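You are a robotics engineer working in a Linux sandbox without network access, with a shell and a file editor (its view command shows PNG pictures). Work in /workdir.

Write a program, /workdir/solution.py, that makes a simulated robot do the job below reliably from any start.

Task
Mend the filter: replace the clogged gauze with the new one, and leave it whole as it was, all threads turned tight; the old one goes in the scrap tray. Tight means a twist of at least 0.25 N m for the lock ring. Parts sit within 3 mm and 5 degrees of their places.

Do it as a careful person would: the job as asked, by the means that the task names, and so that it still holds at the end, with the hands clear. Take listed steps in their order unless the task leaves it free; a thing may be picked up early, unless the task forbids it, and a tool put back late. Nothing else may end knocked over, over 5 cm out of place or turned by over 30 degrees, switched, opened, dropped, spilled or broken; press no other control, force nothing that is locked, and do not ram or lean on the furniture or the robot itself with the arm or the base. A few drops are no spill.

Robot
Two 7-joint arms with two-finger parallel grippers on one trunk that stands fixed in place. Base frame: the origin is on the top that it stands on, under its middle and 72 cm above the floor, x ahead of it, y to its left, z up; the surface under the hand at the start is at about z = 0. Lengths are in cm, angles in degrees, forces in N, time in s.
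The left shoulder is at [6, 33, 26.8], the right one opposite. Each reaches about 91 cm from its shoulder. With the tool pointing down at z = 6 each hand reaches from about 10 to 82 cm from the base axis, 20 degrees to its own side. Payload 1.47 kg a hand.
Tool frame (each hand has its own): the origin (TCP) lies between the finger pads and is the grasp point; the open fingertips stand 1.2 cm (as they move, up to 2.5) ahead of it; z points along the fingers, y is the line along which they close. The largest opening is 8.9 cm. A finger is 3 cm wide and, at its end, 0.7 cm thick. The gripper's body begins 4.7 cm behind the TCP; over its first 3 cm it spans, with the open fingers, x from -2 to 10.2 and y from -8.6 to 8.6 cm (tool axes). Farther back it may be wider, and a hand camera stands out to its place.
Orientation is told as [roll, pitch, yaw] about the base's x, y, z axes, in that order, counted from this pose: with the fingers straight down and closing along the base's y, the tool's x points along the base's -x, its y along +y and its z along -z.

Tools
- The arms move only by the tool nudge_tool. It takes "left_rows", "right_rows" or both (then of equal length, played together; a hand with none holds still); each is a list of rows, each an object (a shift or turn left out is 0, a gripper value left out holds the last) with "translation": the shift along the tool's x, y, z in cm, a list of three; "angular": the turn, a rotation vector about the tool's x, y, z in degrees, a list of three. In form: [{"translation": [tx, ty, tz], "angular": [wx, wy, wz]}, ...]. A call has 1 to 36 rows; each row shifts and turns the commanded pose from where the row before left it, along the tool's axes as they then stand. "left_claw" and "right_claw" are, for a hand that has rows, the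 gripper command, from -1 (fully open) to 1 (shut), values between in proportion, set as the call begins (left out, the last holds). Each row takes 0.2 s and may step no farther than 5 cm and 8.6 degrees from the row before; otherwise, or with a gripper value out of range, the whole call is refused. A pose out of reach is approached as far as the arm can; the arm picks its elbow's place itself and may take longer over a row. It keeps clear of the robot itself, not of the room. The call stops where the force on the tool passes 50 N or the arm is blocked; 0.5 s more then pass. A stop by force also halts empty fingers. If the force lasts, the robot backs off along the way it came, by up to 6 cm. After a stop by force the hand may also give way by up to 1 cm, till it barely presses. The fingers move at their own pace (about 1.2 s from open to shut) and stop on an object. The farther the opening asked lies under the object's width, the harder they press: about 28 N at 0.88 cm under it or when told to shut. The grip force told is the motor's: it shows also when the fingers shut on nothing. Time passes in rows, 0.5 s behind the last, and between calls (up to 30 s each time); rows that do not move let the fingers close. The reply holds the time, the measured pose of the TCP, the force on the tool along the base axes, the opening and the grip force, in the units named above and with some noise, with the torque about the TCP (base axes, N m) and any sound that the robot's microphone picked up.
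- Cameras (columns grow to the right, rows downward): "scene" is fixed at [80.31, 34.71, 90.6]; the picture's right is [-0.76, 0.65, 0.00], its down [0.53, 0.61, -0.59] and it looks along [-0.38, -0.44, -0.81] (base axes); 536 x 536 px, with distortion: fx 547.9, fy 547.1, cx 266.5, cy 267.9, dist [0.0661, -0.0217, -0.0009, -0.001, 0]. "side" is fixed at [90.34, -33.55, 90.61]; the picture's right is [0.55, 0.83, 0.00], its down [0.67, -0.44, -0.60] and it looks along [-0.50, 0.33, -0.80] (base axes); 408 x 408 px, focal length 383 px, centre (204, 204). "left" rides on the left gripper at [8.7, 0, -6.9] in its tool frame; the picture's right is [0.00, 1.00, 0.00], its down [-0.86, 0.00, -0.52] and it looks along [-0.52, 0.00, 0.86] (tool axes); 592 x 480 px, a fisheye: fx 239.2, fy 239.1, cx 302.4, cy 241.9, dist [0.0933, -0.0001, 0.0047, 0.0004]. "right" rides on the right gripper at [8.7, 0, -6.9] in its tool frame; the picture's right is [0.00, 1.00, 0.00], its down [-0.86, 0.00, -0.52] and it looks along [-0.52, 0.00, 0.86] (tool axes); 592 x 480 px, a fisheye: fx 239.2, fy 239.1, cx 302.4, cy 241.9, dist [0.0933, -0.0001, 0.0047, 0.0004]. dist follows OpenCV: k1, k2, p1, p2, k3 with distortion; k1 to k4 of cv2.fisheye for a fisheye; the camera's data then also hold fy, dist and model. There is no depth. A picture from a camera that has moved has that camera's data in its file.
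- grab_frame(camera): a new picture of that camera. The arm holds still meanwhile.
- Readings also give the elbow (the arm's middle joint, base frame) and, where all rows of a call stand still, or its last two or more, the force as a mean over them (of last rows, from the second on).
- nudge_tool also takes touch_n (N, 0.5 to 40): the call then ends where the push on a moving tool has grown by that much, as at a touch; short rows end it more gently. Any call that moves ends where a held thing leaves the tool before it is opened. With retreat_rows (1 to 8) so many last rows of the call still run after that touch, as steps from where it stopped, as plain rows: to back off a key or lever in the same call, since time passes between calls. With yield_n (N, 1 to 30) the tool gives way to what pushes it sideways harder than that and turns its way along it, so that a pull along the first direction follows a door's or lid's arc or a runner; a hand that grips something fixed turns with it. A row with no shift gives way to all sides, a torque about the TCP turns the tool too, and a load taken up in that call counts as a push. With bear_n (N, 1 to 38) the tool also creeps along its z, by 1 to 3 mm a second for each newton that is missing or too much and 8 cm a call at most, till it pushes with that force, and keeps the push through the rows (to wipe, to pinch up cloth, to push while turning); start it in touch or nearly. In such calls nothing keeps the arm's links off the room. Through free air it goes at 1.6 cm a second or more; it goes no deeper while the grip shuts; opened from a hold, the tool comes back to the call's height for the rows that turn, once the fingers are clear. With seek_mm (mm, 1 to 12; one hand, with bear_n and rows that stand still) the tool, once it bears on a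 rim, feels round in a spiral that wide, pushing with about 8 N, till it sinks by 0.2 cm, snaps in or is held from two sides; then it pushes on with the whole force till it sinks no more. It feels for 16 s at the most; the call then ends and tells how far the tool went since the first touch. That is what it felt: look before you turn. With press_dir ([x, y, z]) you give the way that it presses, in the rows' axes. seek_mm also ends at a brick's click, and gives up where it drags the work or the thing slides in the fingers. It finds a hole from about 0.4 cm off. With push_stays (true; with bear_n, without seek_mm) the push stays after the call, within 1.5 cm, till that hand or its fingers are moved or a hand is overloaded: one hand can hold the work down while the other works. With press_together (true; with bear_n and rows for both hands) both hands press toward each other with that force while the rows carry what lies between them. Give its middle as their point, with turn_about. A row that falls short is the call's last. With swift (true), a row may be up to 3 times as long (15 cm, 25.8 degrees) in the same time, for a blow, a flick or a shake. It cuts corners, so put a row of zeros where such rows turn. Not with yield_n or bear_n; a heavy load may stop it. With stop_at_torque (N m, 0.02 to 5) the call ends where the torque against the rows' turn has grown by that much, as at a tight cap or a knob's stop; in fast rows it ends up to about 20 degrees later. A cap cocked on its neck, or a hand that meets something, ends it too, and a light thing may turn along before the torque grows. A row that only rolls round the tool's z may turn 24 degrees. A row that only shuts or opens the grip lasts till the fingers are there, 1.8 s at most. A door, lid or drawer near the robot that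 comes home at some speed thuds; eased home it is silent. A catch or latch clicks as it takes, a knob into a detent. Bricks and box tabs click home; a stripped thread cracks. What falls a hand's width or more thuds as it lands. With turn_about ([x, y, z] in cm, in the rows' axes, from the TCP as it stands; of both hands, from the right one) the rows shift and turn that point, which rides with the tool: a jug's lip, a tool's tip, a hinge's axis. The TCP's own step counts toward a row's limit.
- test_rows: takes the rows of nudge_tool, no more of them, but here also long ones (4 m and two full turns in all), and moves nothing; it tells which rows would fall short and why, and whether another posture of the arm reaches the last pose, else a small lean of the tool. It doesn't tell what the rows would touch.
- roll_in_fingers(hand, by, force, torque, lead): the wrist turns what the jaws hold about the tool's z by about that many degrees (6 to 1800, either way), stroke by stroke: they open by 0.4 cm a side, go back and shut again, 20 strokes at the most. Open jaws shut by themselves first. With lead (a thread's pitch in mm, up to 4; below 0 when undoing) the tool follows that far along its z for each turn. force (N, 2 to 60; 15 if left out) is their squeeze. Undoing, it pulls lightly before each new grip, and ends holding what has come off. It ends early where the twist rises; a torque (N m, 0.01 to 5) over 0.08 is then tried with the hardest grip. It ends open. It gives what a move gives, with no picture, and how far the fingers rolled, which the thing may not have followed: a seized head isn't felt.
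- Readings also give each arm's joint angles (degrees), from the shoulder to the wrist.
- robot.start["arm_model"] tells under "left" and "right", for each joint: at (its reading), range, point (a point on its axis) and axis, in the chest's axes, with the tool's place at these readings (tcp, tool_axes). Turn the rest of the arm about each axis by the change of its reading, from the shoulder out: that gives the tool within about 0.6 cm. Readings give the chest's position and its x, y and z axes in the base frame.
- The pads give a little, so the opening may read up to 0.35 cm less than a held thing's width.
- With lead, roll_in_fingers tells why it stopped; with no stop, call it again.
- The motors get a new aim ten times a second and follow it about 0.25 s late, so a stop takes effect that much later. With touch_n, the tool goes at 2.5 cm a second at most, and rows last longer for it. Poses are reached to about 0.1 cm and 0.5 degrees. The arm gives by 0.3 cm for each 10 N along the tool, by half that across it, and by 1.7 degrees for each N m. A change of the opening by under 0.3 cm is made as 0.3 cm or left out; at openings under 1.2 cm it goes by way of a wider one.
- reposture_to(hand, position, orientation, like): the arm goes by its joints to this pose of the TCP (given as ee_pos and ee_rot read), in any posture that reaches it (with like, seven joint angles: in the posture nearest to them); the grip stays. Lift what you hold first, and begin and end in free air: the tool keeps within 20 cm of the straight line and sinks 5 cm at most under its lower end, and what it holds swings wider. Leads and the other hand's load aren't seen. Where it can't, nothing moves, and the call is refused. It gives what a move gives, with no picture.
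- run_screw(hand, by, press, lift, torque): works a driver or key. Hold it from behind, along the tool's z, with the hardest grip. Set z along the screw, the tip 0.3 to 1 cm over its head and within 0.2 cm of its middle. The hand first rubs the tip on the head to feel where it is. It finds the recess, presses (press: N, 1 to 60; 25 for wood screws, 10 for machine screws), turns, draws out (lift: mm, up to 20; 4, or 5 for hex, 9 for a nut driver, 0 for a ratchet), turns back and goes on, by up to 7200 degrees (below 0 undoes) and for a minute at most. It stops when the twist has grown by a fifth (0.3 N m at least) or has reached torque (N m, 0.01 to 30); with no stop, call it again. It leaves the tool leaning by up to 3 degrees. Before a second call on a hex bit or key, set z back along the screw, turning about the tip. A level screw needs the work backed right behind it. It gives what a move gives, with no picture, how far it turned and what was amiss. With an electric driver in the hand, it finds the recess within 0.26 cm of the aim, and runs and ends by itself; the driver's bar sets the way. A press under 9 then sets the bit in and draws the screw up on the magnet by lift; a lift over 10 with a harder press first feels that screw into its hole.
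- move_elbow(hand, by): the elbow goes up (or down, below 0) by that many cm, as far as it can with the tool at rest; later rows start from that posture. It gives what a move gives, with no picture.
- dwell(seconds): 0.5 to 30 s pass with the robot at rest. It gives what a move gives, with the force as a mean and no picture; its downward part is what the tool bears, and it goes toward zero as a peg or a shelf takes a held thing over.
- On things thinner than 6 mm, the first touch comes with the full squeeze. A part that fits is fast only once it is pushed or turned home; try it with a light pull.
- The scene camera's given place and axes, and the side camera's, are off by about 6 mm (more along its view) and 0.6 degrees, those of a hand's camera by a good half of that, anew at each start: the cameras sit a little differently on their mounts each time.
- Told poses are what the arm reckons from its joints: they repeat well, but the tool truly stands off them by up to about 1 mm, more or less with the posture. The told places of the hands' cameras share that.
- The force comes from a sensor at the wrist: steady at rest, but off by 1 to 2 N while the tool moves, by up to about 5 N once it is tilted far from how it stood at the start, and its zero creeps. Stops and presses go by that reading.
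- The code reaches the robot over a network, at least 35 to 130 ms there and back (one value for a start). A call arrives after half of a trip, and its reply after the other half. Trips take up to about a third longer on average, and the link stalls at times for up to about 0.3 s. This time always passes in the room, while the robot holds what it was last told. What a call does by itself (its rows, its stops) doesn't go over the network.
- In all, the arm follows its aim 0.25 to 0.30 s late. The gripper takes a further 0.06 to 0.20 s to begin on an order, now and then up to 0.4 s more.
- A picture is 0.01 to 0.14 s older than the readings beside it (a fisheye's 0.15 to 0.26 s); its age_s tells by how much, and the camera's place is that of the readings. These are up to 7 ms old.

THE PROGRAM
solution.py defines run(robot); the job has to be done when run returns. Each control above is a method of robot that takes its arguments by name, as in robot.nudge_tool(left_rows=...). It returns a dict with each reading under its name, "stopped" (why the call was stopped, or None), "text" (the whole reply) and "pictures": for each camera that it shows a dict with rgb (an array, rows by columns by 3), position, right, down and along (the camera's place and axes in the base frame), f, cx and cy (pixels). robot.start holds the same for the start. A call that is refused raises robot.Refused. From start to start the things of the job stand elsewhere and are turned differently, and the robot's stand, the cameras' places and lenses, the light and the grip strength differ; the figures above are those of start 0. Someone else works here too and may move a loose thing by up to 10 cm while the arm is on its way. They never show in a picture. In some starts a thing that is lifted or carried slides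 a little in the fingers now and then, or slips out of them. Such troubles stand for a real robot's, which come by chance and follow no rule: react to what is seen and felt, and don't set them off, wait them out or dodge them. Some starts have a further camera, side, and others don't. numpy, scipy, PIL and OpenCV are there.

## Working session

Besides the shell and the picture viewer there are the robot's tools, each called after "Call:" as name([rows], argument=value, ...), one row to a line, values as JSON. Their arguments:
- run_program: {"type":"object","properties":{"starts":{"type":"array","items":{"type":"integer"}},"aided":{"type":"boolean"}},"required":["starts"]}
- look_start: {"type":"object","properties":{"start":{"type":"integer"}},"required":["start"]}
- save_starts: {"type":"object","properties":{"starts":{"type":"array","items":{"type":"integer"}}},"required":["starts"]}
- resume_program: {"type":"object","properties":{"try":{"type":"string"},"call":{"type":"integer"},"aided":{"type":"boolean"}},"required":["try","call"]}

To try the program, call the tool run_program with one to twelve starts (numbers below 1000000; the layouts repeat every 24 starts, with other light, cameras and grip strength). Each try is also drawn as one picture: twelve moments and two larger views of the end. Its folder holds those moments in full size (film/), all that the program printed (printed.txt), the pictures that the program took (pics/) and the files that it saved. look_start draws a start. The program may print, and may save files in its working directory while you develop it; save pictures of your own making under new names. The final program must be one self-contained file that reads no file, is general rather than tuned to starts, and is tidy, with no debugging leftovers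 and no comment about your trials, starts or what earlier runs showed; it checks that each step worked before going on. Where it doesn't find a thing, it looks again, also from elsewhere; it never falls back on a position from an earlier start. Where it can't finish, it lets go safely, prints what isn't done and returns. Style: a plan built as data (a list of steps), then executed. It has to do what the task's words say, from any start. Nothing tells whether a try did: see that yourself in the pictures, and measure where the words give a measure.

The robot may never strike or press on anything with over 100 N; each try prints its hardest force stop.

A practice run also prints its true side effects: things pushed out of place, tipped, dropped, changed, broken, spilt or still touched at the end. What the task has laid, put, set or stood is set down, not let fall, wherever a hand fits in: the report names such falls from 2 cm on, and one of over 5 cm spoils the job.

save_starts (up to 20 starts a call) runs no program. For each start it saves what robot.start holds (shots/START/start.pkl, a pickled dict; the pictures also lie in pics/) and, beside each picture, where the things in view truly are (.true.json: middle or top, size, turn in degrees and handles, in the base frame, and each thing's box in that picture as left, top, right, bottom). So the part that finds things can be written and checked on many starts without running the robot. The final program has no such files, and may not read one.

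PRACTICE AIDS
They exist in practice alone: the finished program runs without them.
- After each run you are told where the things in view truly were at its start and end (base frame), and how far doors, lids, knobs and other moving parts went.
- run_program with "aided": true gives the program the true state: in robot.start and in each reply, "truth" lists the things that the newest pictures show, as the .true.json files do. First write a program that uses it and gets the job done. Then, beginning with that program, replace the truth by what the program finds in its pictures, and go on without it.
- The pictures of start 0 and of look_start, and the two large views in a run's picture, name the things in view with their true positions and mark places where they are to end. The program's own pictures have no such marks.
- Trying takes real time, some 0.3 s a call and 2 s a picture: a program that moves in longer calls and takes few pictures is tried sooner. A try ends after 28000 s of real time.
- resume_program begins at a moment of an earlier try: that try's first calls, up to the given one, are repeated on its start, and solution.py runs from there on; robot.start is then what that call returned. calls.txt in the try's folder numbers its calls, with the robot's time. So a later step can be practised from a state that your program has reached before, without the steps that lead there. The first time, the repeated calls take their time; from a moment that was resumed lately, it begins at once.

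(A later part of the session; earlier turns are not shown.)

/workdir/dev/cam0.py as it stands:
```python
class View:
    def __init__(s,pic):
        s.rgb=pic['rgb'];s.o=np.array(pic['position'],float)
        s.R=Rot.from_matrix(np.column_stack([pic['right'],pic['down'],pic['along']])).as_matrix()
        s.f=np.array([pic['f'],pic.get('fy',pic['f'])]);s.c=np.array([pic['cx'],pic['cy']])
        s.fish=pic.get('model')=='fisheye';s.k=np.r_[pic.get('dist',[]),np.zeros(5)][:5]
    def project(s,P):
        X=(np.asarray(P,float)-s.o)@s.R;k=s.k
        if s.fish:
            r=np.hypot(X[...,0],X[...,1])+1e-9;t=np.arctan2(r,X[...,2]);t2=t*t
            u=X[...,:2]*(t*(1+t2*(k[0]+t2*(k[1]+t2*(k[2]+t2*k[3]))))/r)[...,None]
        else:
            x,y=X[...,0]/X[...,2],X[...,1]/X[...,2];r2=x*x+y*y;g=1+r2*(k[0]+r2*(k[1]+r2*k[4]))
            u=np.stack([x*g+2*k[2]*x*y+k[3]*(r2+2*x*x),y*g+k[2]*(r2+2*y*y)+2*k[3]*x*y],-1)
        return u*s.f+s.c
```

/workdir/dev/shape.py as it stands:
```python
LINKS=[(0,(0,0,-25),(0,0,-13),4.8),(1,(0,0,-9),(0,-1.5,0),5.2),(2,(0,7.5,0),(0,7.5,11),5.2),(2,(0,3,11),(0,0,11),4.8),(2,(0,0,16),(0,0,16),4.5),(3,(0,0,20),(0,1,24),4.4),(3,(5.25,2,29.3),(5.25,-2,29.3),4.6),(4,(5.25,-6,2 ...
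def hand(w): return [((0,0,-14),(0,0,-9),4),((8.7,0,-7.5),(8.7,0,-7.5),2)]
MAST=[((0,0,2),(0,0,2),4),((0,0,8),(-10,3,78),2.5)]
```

View /workdir/view/a.png

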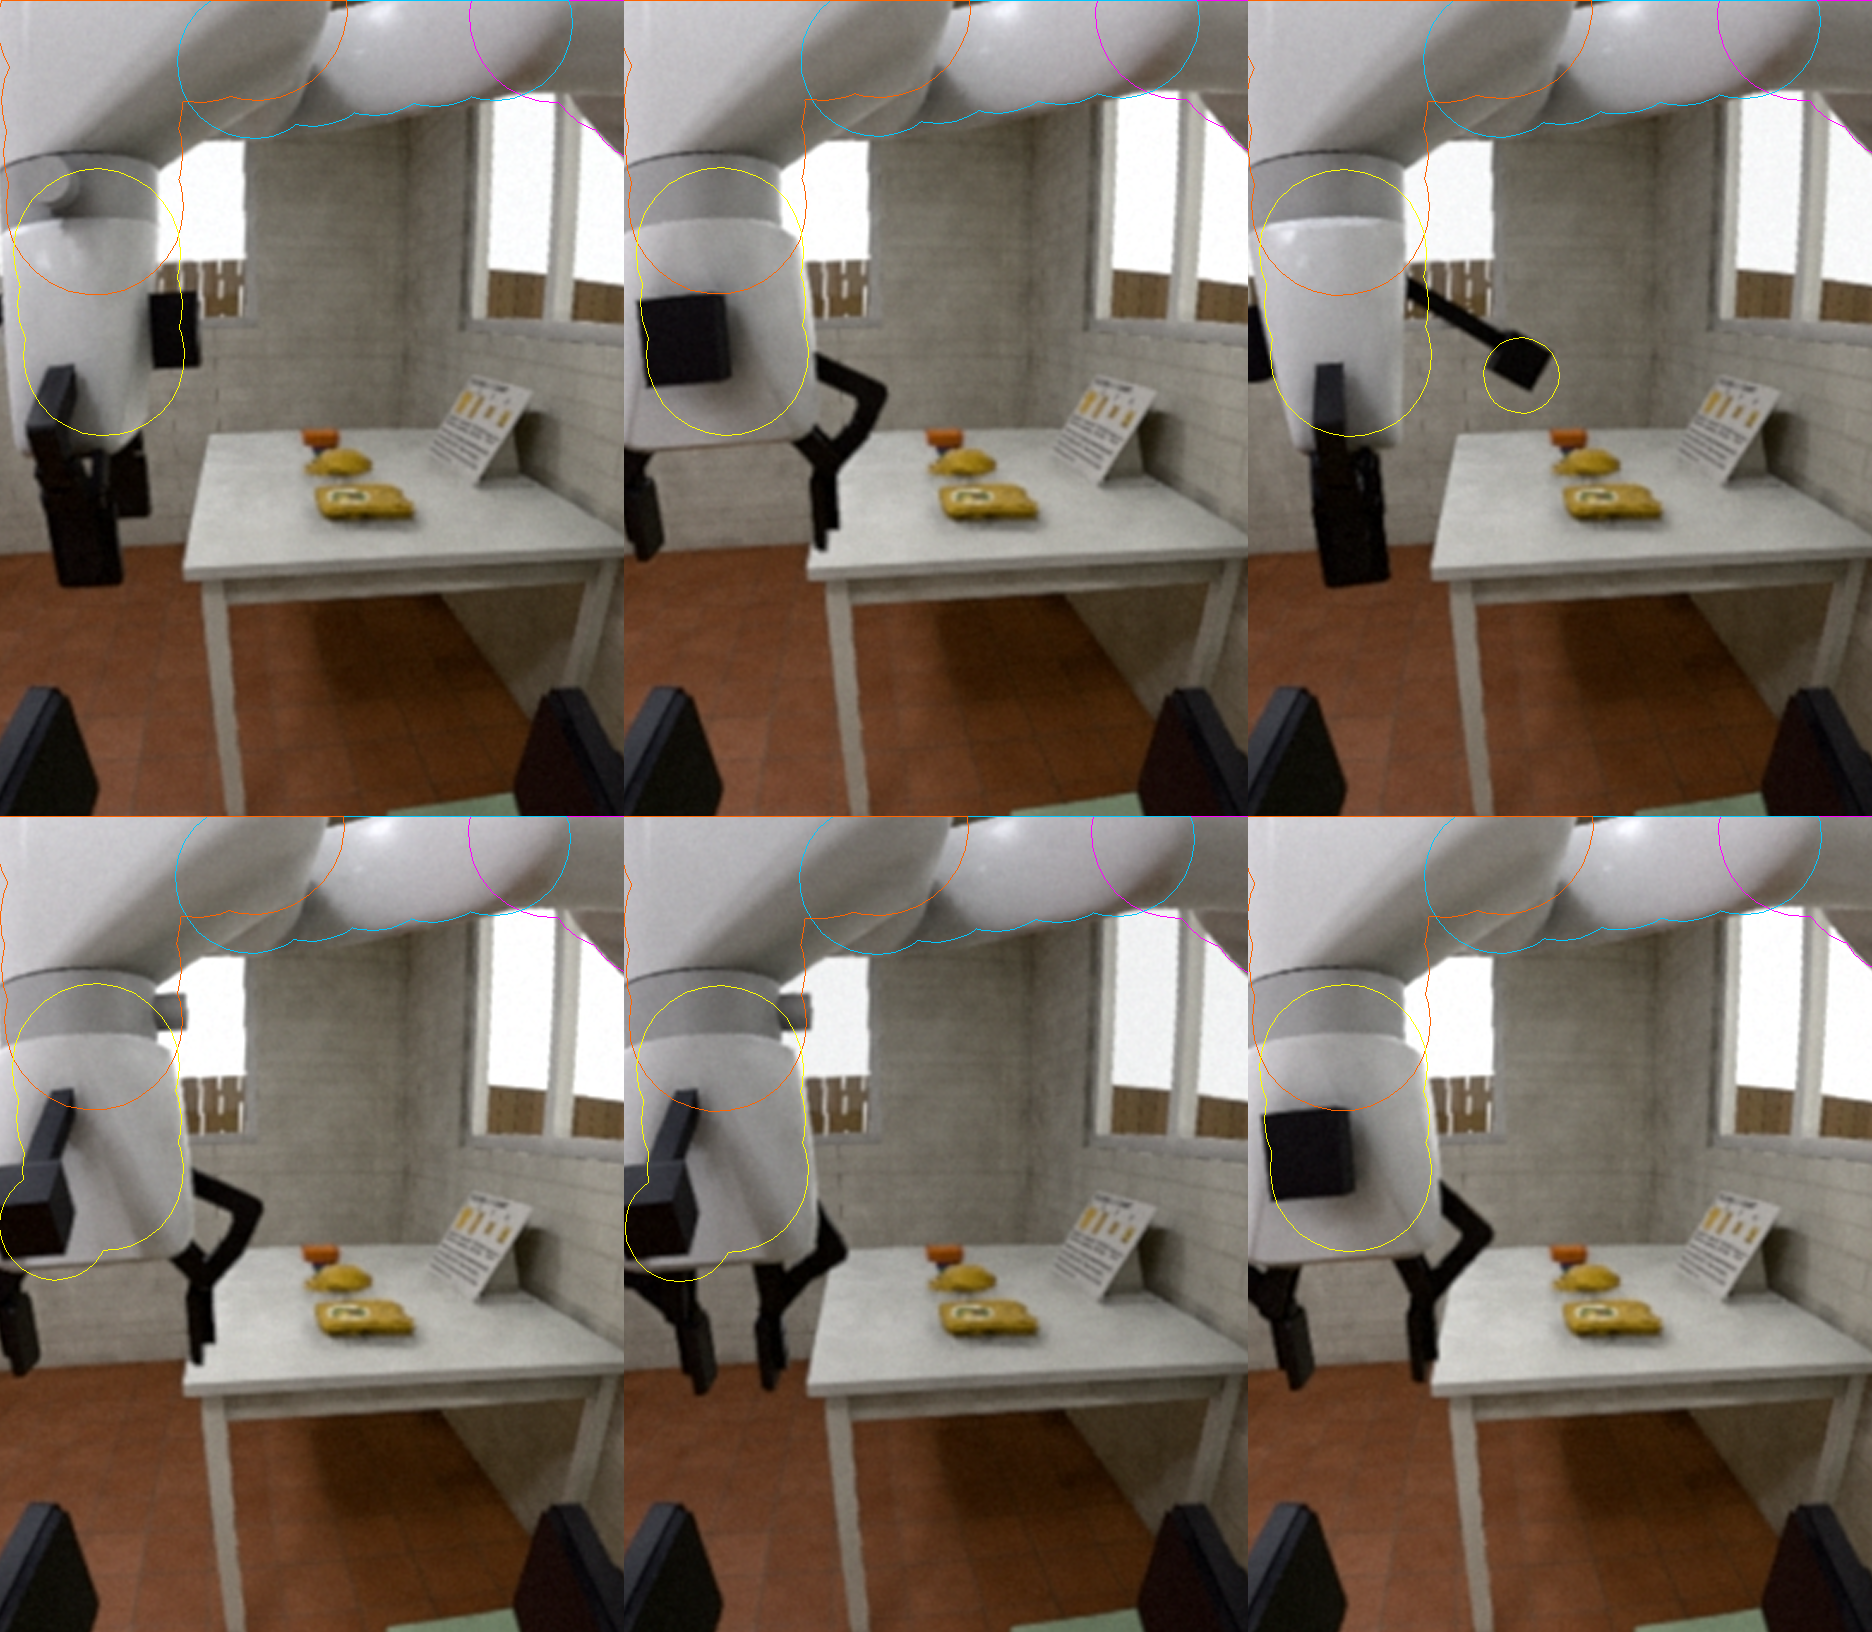

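```bash
cd /workdir; python3 dev/ov.py 1.6 "(100,490,0,400)" 12 13 14 15 16 17
```

```text
(no output)
```

View /workdir/view/a.png

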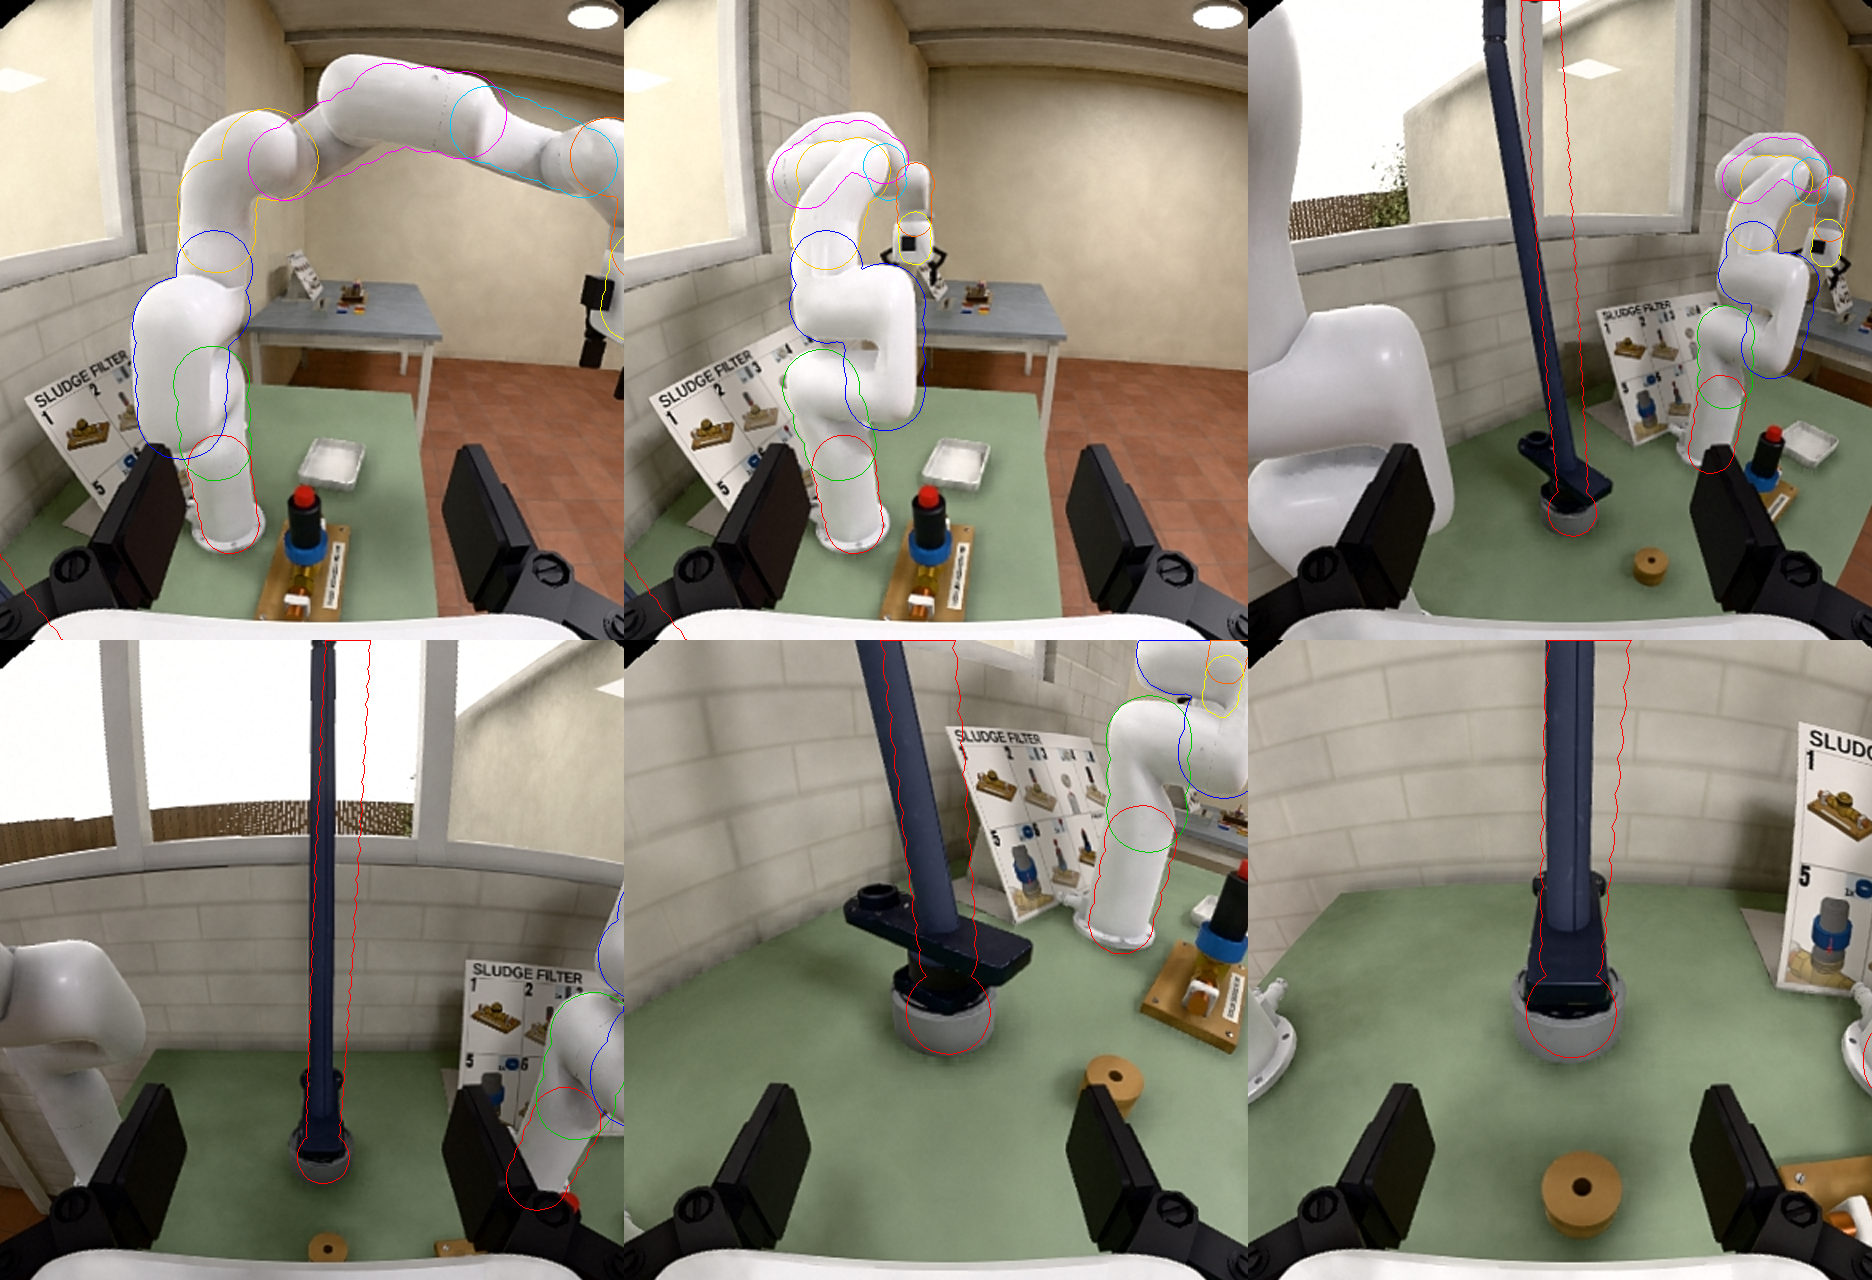

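```bash
cd /workdir; cat > dev/shape.py <<'EOF'
LINKS=[(0,(0,0,-25),(0,0,-13),4.8),(1,(0,0,-9),(0,-1.5,0),5.2),(2,(0,7.2,0),(0,7.2,11),5.2),(2,(0,3,11),(0,0,11),4.8),(2,(0,0,16),(0,0,16),4.5),(3,(0,0,20),(1,2,27),4.4),(3,(5.25,3,29.3),(5.25,-2,29.3),4.6),(4,(5.25,-6,29.3),(-2.5,-6,38),4.5),(4,(-2.5,-1.5,38),(-2.5,0,47),4.5),(5,(-2.5,-1,51),(-2.5,-3.5,63.5),3.8),(6,(-2.5,1,63.5),(-10.1,1,63.5),4.2),(6,(-10.1,0,66),(-10.1,0,69),4.2)]
def hand(w):
    y=w/2
    return [((0,0,-16),(0,0,-16),3.9),((0,-1.8,-12),(0,1.8,-12),3.3),((0,-2.4,-7.6),(0,2.4,-7.6),3.1),((-3.4,0,-10.5),(-3.4,0,-10.5),2.6),((8.6,0,-7.7),(8.6,0,-7.7),2),((5.3,0,-10.3),(5.3,0,-10.3),1.2)]+[x for s in (-1,1) for x in [((0,s*(y+2.8),-5.8),(0,s*(y+2.8),-5.8),1.5),((0,s*(y+.5),-3),(0,s*(y+.5),0.5),1.6)]]
MAST=[((0,0,1.5),(0,0,1.5),5.4),((-9,0,8),(5.5,0,8),3.3),((0,0,10),(-12.5,0,55),2),((-12.5,0,55),(-12.5,0,75),2),((-13,-3,79),(-13,3,79),4.5)]
EOF
python3 - <<'EOF'
import pickle
log=pickle.load(open('/workdir/runs/020_start4/log.pkl','rb'))[:18]
for s in (17,21):
    st=pickle.load(open(f'/workdir/shots/{s}/start.pkl','rb'))
    log.append({'pic':st['pictures']['side'],'cam':'left','qr':st['right_joint angles'],'wr':8.9})
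import numpy as np,cv2
for e in log[18:]:
    e['qr']=np.array(e['qr']);e['pic']['rgb']=cv2.copyMakeBorder(e['pic']['rgb'],0,0,0,200,0)
pickle.dump(log,open('/workdir/runs/020_start4/log.pkl','wb'))
EOF
python3 dev/ov.py 1.6 "(60,450,0,400)" 8 14 16 17 18 19
```

```text
(no output)
```

View /workdir/view/a.png

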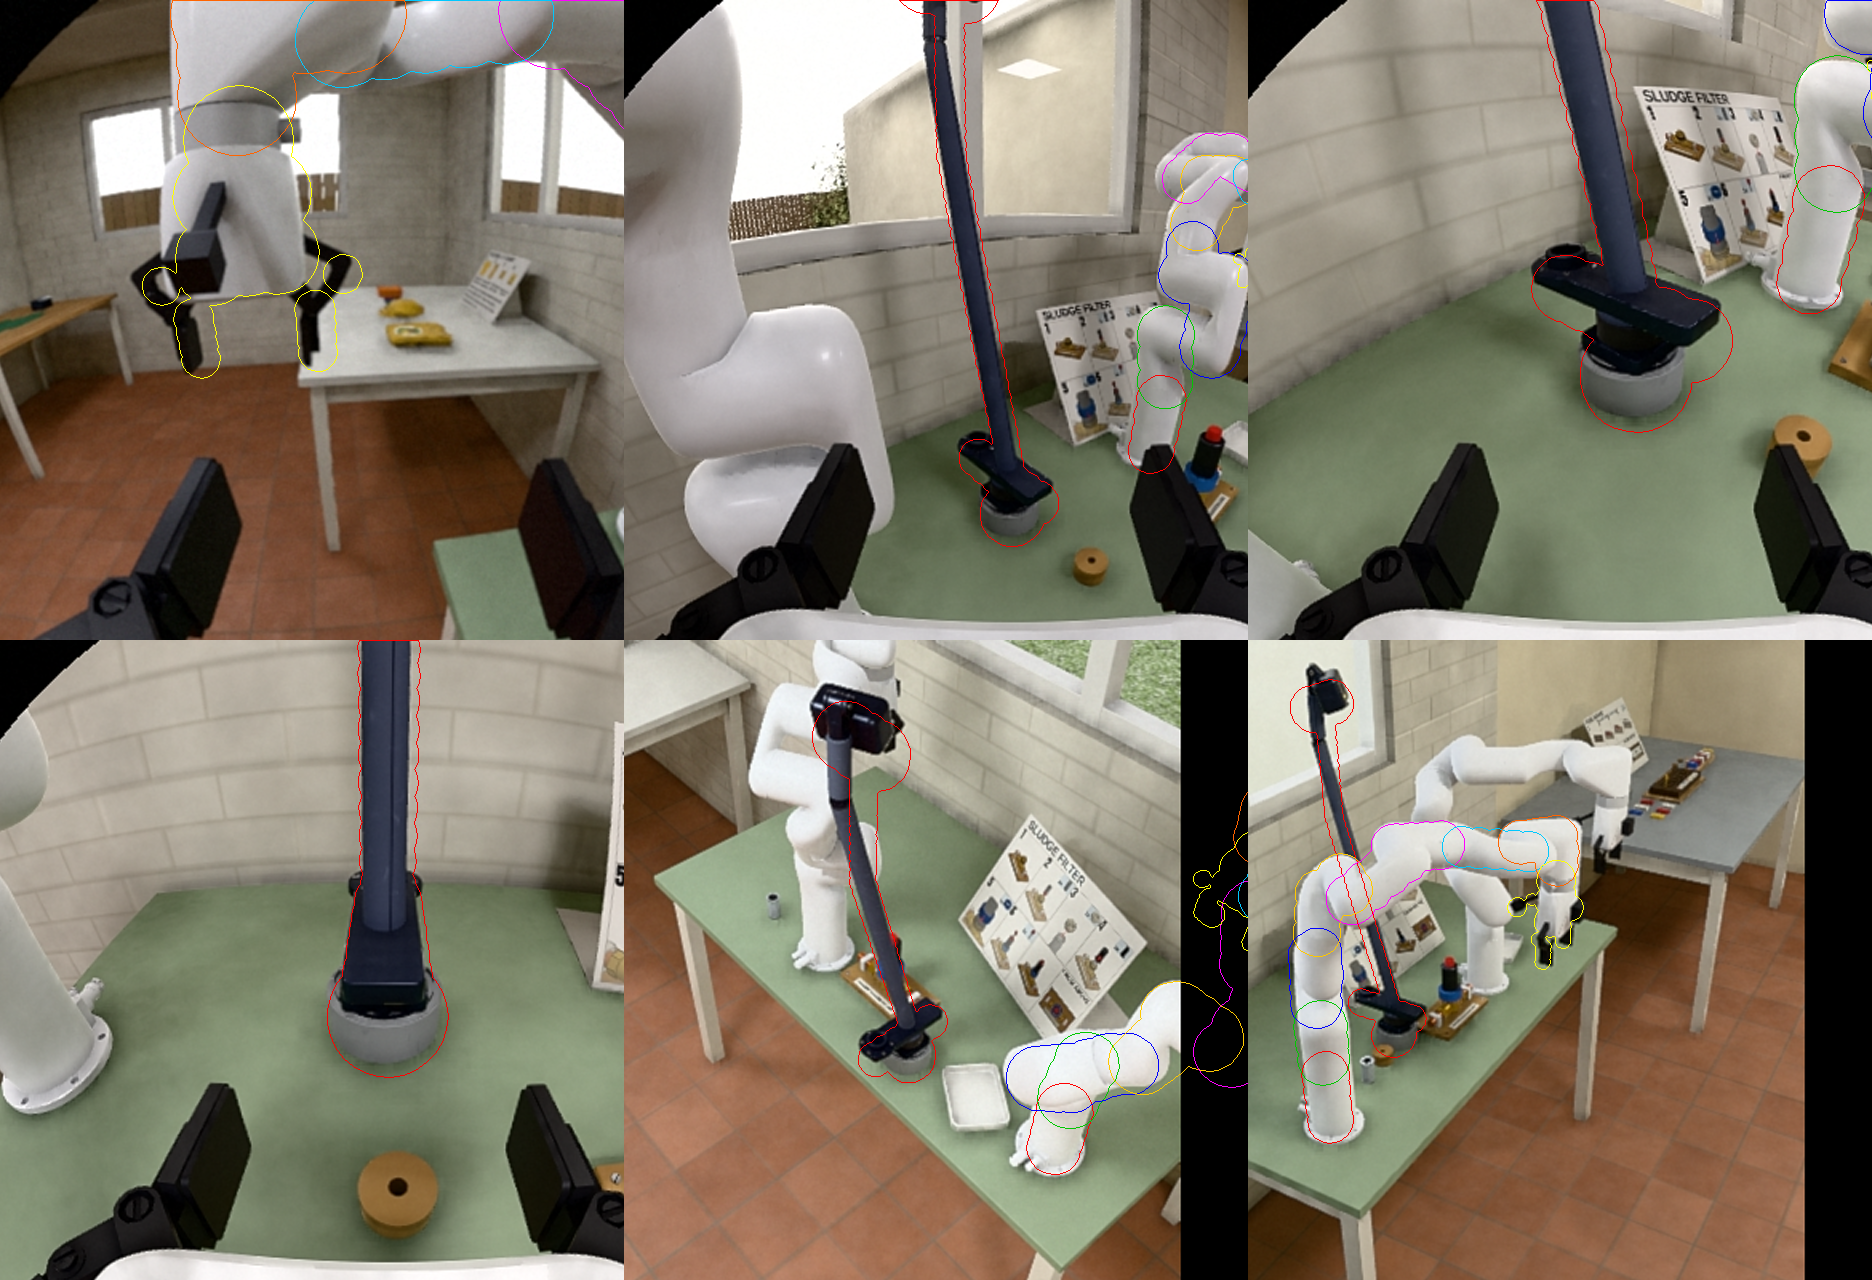

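```bash
cd /workdir; cat > dev/ov2.py <<'EOF'
import sys,json,glob
exec(open('dev/lib.py').read());exec(open('dev/cam0.py').read())
ims=[]
for s,c in [(1,'left'),(1,'right'),(17,'right'),(0,'left'),(11,'left'),(1,'side')]:
    st=pickle.load(open(f'shots/{s}/start.pkl','rb'));v=View(st['pictures'][c])
    t=[t for f in glob.glob(f'shots/{s}/pics/*.true.json') for t in json.load(open(f))['things'] if t['name']=='leaflet'][0]
    R=Rot.from_euler('z',t['yaw'],degrees=True).as_matrix();c0=np.array(t['centre'])*[1,1,0]
    sc=1.3;im=cv2.resize(v.rgb[...,::-1],None,fx=sc,fy=sc,interpolation=cv2.INTER_CUBIC)
    d=float(sys.argv[1])
    for poly,col in (([(-21,-9.65,0),(21,-9.65,0),(21,d,26.5),(-21,d,26.5)],(0,0,255)),([(-21,-9.65,0),(21,-9.65,0),(21,9.65,0),(-21,9.65,0)],(255,0,0))):
        P=np.vstack([np.linspace(poly[i],poly[(i+1)%4],20) for i in range(4)])@R.T+c0
        cv2.polylines(im,[np.round((v.project(P)+.5)*sc).astype(np.int32)],True,col,1)
    ims.append(cv2.copyMakeBorder(im,0,624-im.shape[0],0,770-im.shape[1],0)[:500,60:700])
cv2.imwrite('view/a.png',np.vstack([np.hstack(ims[i:i+3]) for i in range(0,6,3)]))
EOF
python3 dev/ov2.py 6
```

```text
(no output)
```

View /workdir/view/a.png

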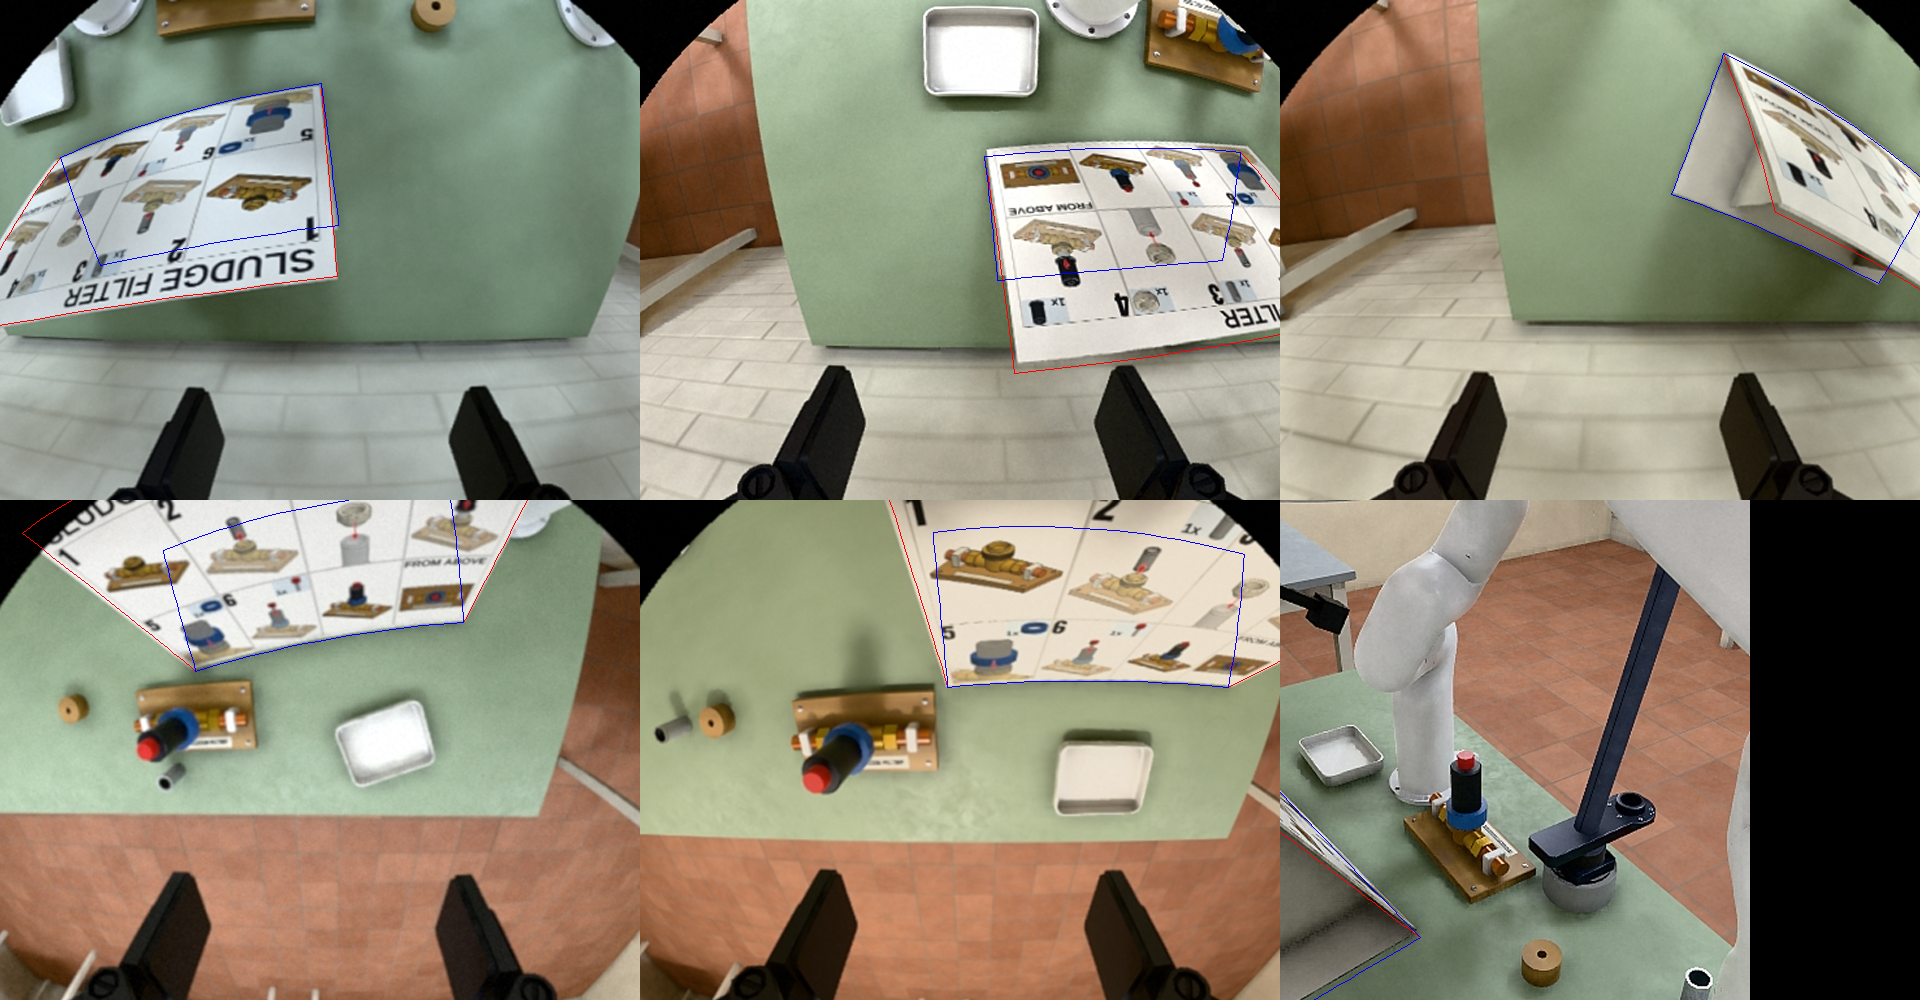

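```bash
cd /workdir; cat > dev/tab.py <<'EOF'
import sys,json,glob
exec(open('dev/lib.py').read());exec(open('dev/cam0.py').read())
np.set_printoptions(precision=2,suppress=True,linewidth=150)
X,Y=np.meshgrid(np.arange(-70,90,1.),np.arange(-100,100,1.),indexing='ij');G=np.stack([X,Y,0*X],-1)
tiles=[]
for s in range(24):
    st=pickle.load(open(f'shots/{s}/start.pkl','rb'));acc=np.zeros(X.shape);line=''
    for c,p in st['pictures'].items():
        v=View(p);im=cv2.GaussianBlur(v.rgb.astype(np.float32),(0,0),1)+4;L=np.log(im)
        a=L[...,1]-L[...,0];b=L[...,1]-L[...,2]
        m=(a>0.06)&(b>0.08)&(im[...,1]>40)
        line+=f' {c} {np.median(a[m]):.2f} {np.median(b[m]):.2f} {np.median(im[...,1][m]):.0f}'
        uv=v.project(G).astype(np.float32);ok=((G-v.o)@v.R[:,2])>0
        acc+=cv2.remap(m.astype(np.float32),uv[...,0],uv[...,1],cv2.INTER_NEAREST)*ok
    n,lab,stt,_=cv2.connectedComponentsWithStats(cv2.morphologyEx((acc>0).astype(np.uint8),cv2.MORPH_OPEN,np.ones((3,3))))
    k=1+np.argmax(stt[1:,4]);mm=lab==k
    print(s,line,'x',X[mm].min(),X[mm].max(),'y',Y[mm].min(),Y[mm].max())
    t=(acc*60).astype(np.uint8)[::-1,::-1].copy();cv2.putText(t,str(s),(3,15),0,.5,255);tiles.append(t)
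cv2.imwrite('view/a.png',cv2.resize(np.vstack([np.hstack(tiles[i:i+6]) for i in range(0,24,6)]),None,fx=1.4,fy=1.4))
EOF
python3 dev/tab.py
```

```text
0  scene 0.16 0.17 160 right 0.12 0.19 146 left 0.13 0.17 180 side 0.12 0.19 168 x -11.0 61.0 y -81.0 50.0
1  scene 0.19 0.14 154 right 0.12 0.20 168 left 0.18 0.15 137 side 0.12 0.16 142 x -10.0 63.0 y -81.0 50.0
2  scene 0.09 0.19 181 right 0.08 0.18 177 left 0.09 0.17 190 side 0.07 0.22 162 x -13.0 60.0 y -80.0 49.0
3  scene 0.14 0.20 163 right 0.08 0.20 171 left 0.06 0.22 182 side 0.15 0.19 156 x -30.0 42.0 y -80.0 49.0
4  scene 0.06 0.23 137 right 0.09 0.20 158 left 0.11 0.19 167 side 0.11 0.18 160 x -34.0 42.0 y -40.0 92.0
5  scene 0.14 0.15 149 right 0.13 0.18 160 left 0.15 0.14 134 side 0.18 0.16 137 x -10.0 62.0 y -81.0 48.0
6  scene 0.10 0.20 190 right 0.11 0.18 182 left 0.07 0.22 149 side 0.11 0.22 164 x -12.0 60.0 y -80.0 50.0
7  scene 0.12 0.20 173 right 0.06 0.21 185 left 0.14 0.19 191 side 0.15 0.14 170 x -38.0 35.0 y -52.0 77.0
8  scene 0.15 0.29 163 right 0.14 0.22 143 left 0.09 0.23 152 side 0.11 0.19 148 x -10.0 62.0 y -81.0 50.0
9  scene 0.07 0.34 97 right 0.08 0.23 143 left 0.10 0.23 152 side 0.12 0.22 149 x -10.0 61.0 y -79.0 49.0
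10  scene 0.12 0.20 162 right 0.12 0.19 156 left 0.12 0.17 173 side 0.16 0.16 191 x -13.0 61.0 y -80.0 49.0
11  scene 0.07 0.26 168 right 0.07 0.23 211 left 0.06 0.28 159 side 0.08 0.24 212 x -10.0 60.0 y -69.0 60.0
12  scene 0.10 0.19 162 right 0.10 0.17 169 left 0.09 0.19 215 side 0.06 0.22 164 x -36.0 35.0 y -45.0 84.0
13  scene 0.12 0.17 155 right 0.15 0.16 133 left 0.11 0.18 176 side 0.11 0.20 144 x -36.0 43.0 y -44.0 84.0
14  scene 0.12 0.19 170 right 0.11 0.17 205 left 0.14 0.13 201 side 0.10 0.18 188 x -43.0 32.0 y -51.0 79.0
15  scene 0.11 0.27 133 right 0.16 0.20 129 left 0.13 0.22 134 side 0.16 0.29 136 x -9.0 63.0 y -80.0 51.0
16  scene 0.06 0.24 132 right 0.16 0.18 134 left 0.14 0.19 145 side 0.08 0.24 149 x -12.0 59.0 y -79.0 51.0
17  scene 0.07 0.21 160 right 0.11 0.24 155 left 0.07 0.53 60 side 0.11 0.22 157 x -10.0 64.0 y -49.0 83.0
18  scene 0.15 0.12 183 right 0.18 0.11 197 left 0.14 0.13 156 side 0.19 0.10 185 x -12.0 61.0 y -70.0 61.0
19  scene 0.21 0.17 153 right 0.11 0.24 148 left 0.07 0.23 151 side 0.09 0.24 151 x -9.0 63.0 y -82.0 49.0
20  scene 0.08 0.23 134 right 0.12 0.17 174 left 0.10 0.20 171 side 0.13 0.18 165 x -41.0 30.0 y -54.0 75.0
21  scene 0.10 0.20 143 right 0.13 0.20 176 left 0.12 0.19 178 side 0.11 0.23 138 x -46.0 26.0 y -51.0 79.0
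22  scene 0.15 0.23 136 right 0.13 0.20 157 left 0.09 0.23 170 side 0.11 0.21 169 x -37.0 35.0 y -43.0 85.0
23  scene 0.12 0.24 122 right 0.14 0.16 206 left 0.11 0.18 223 side 0.12 0.21 169 x -37.0 35.0 y -45.0 84.0
```

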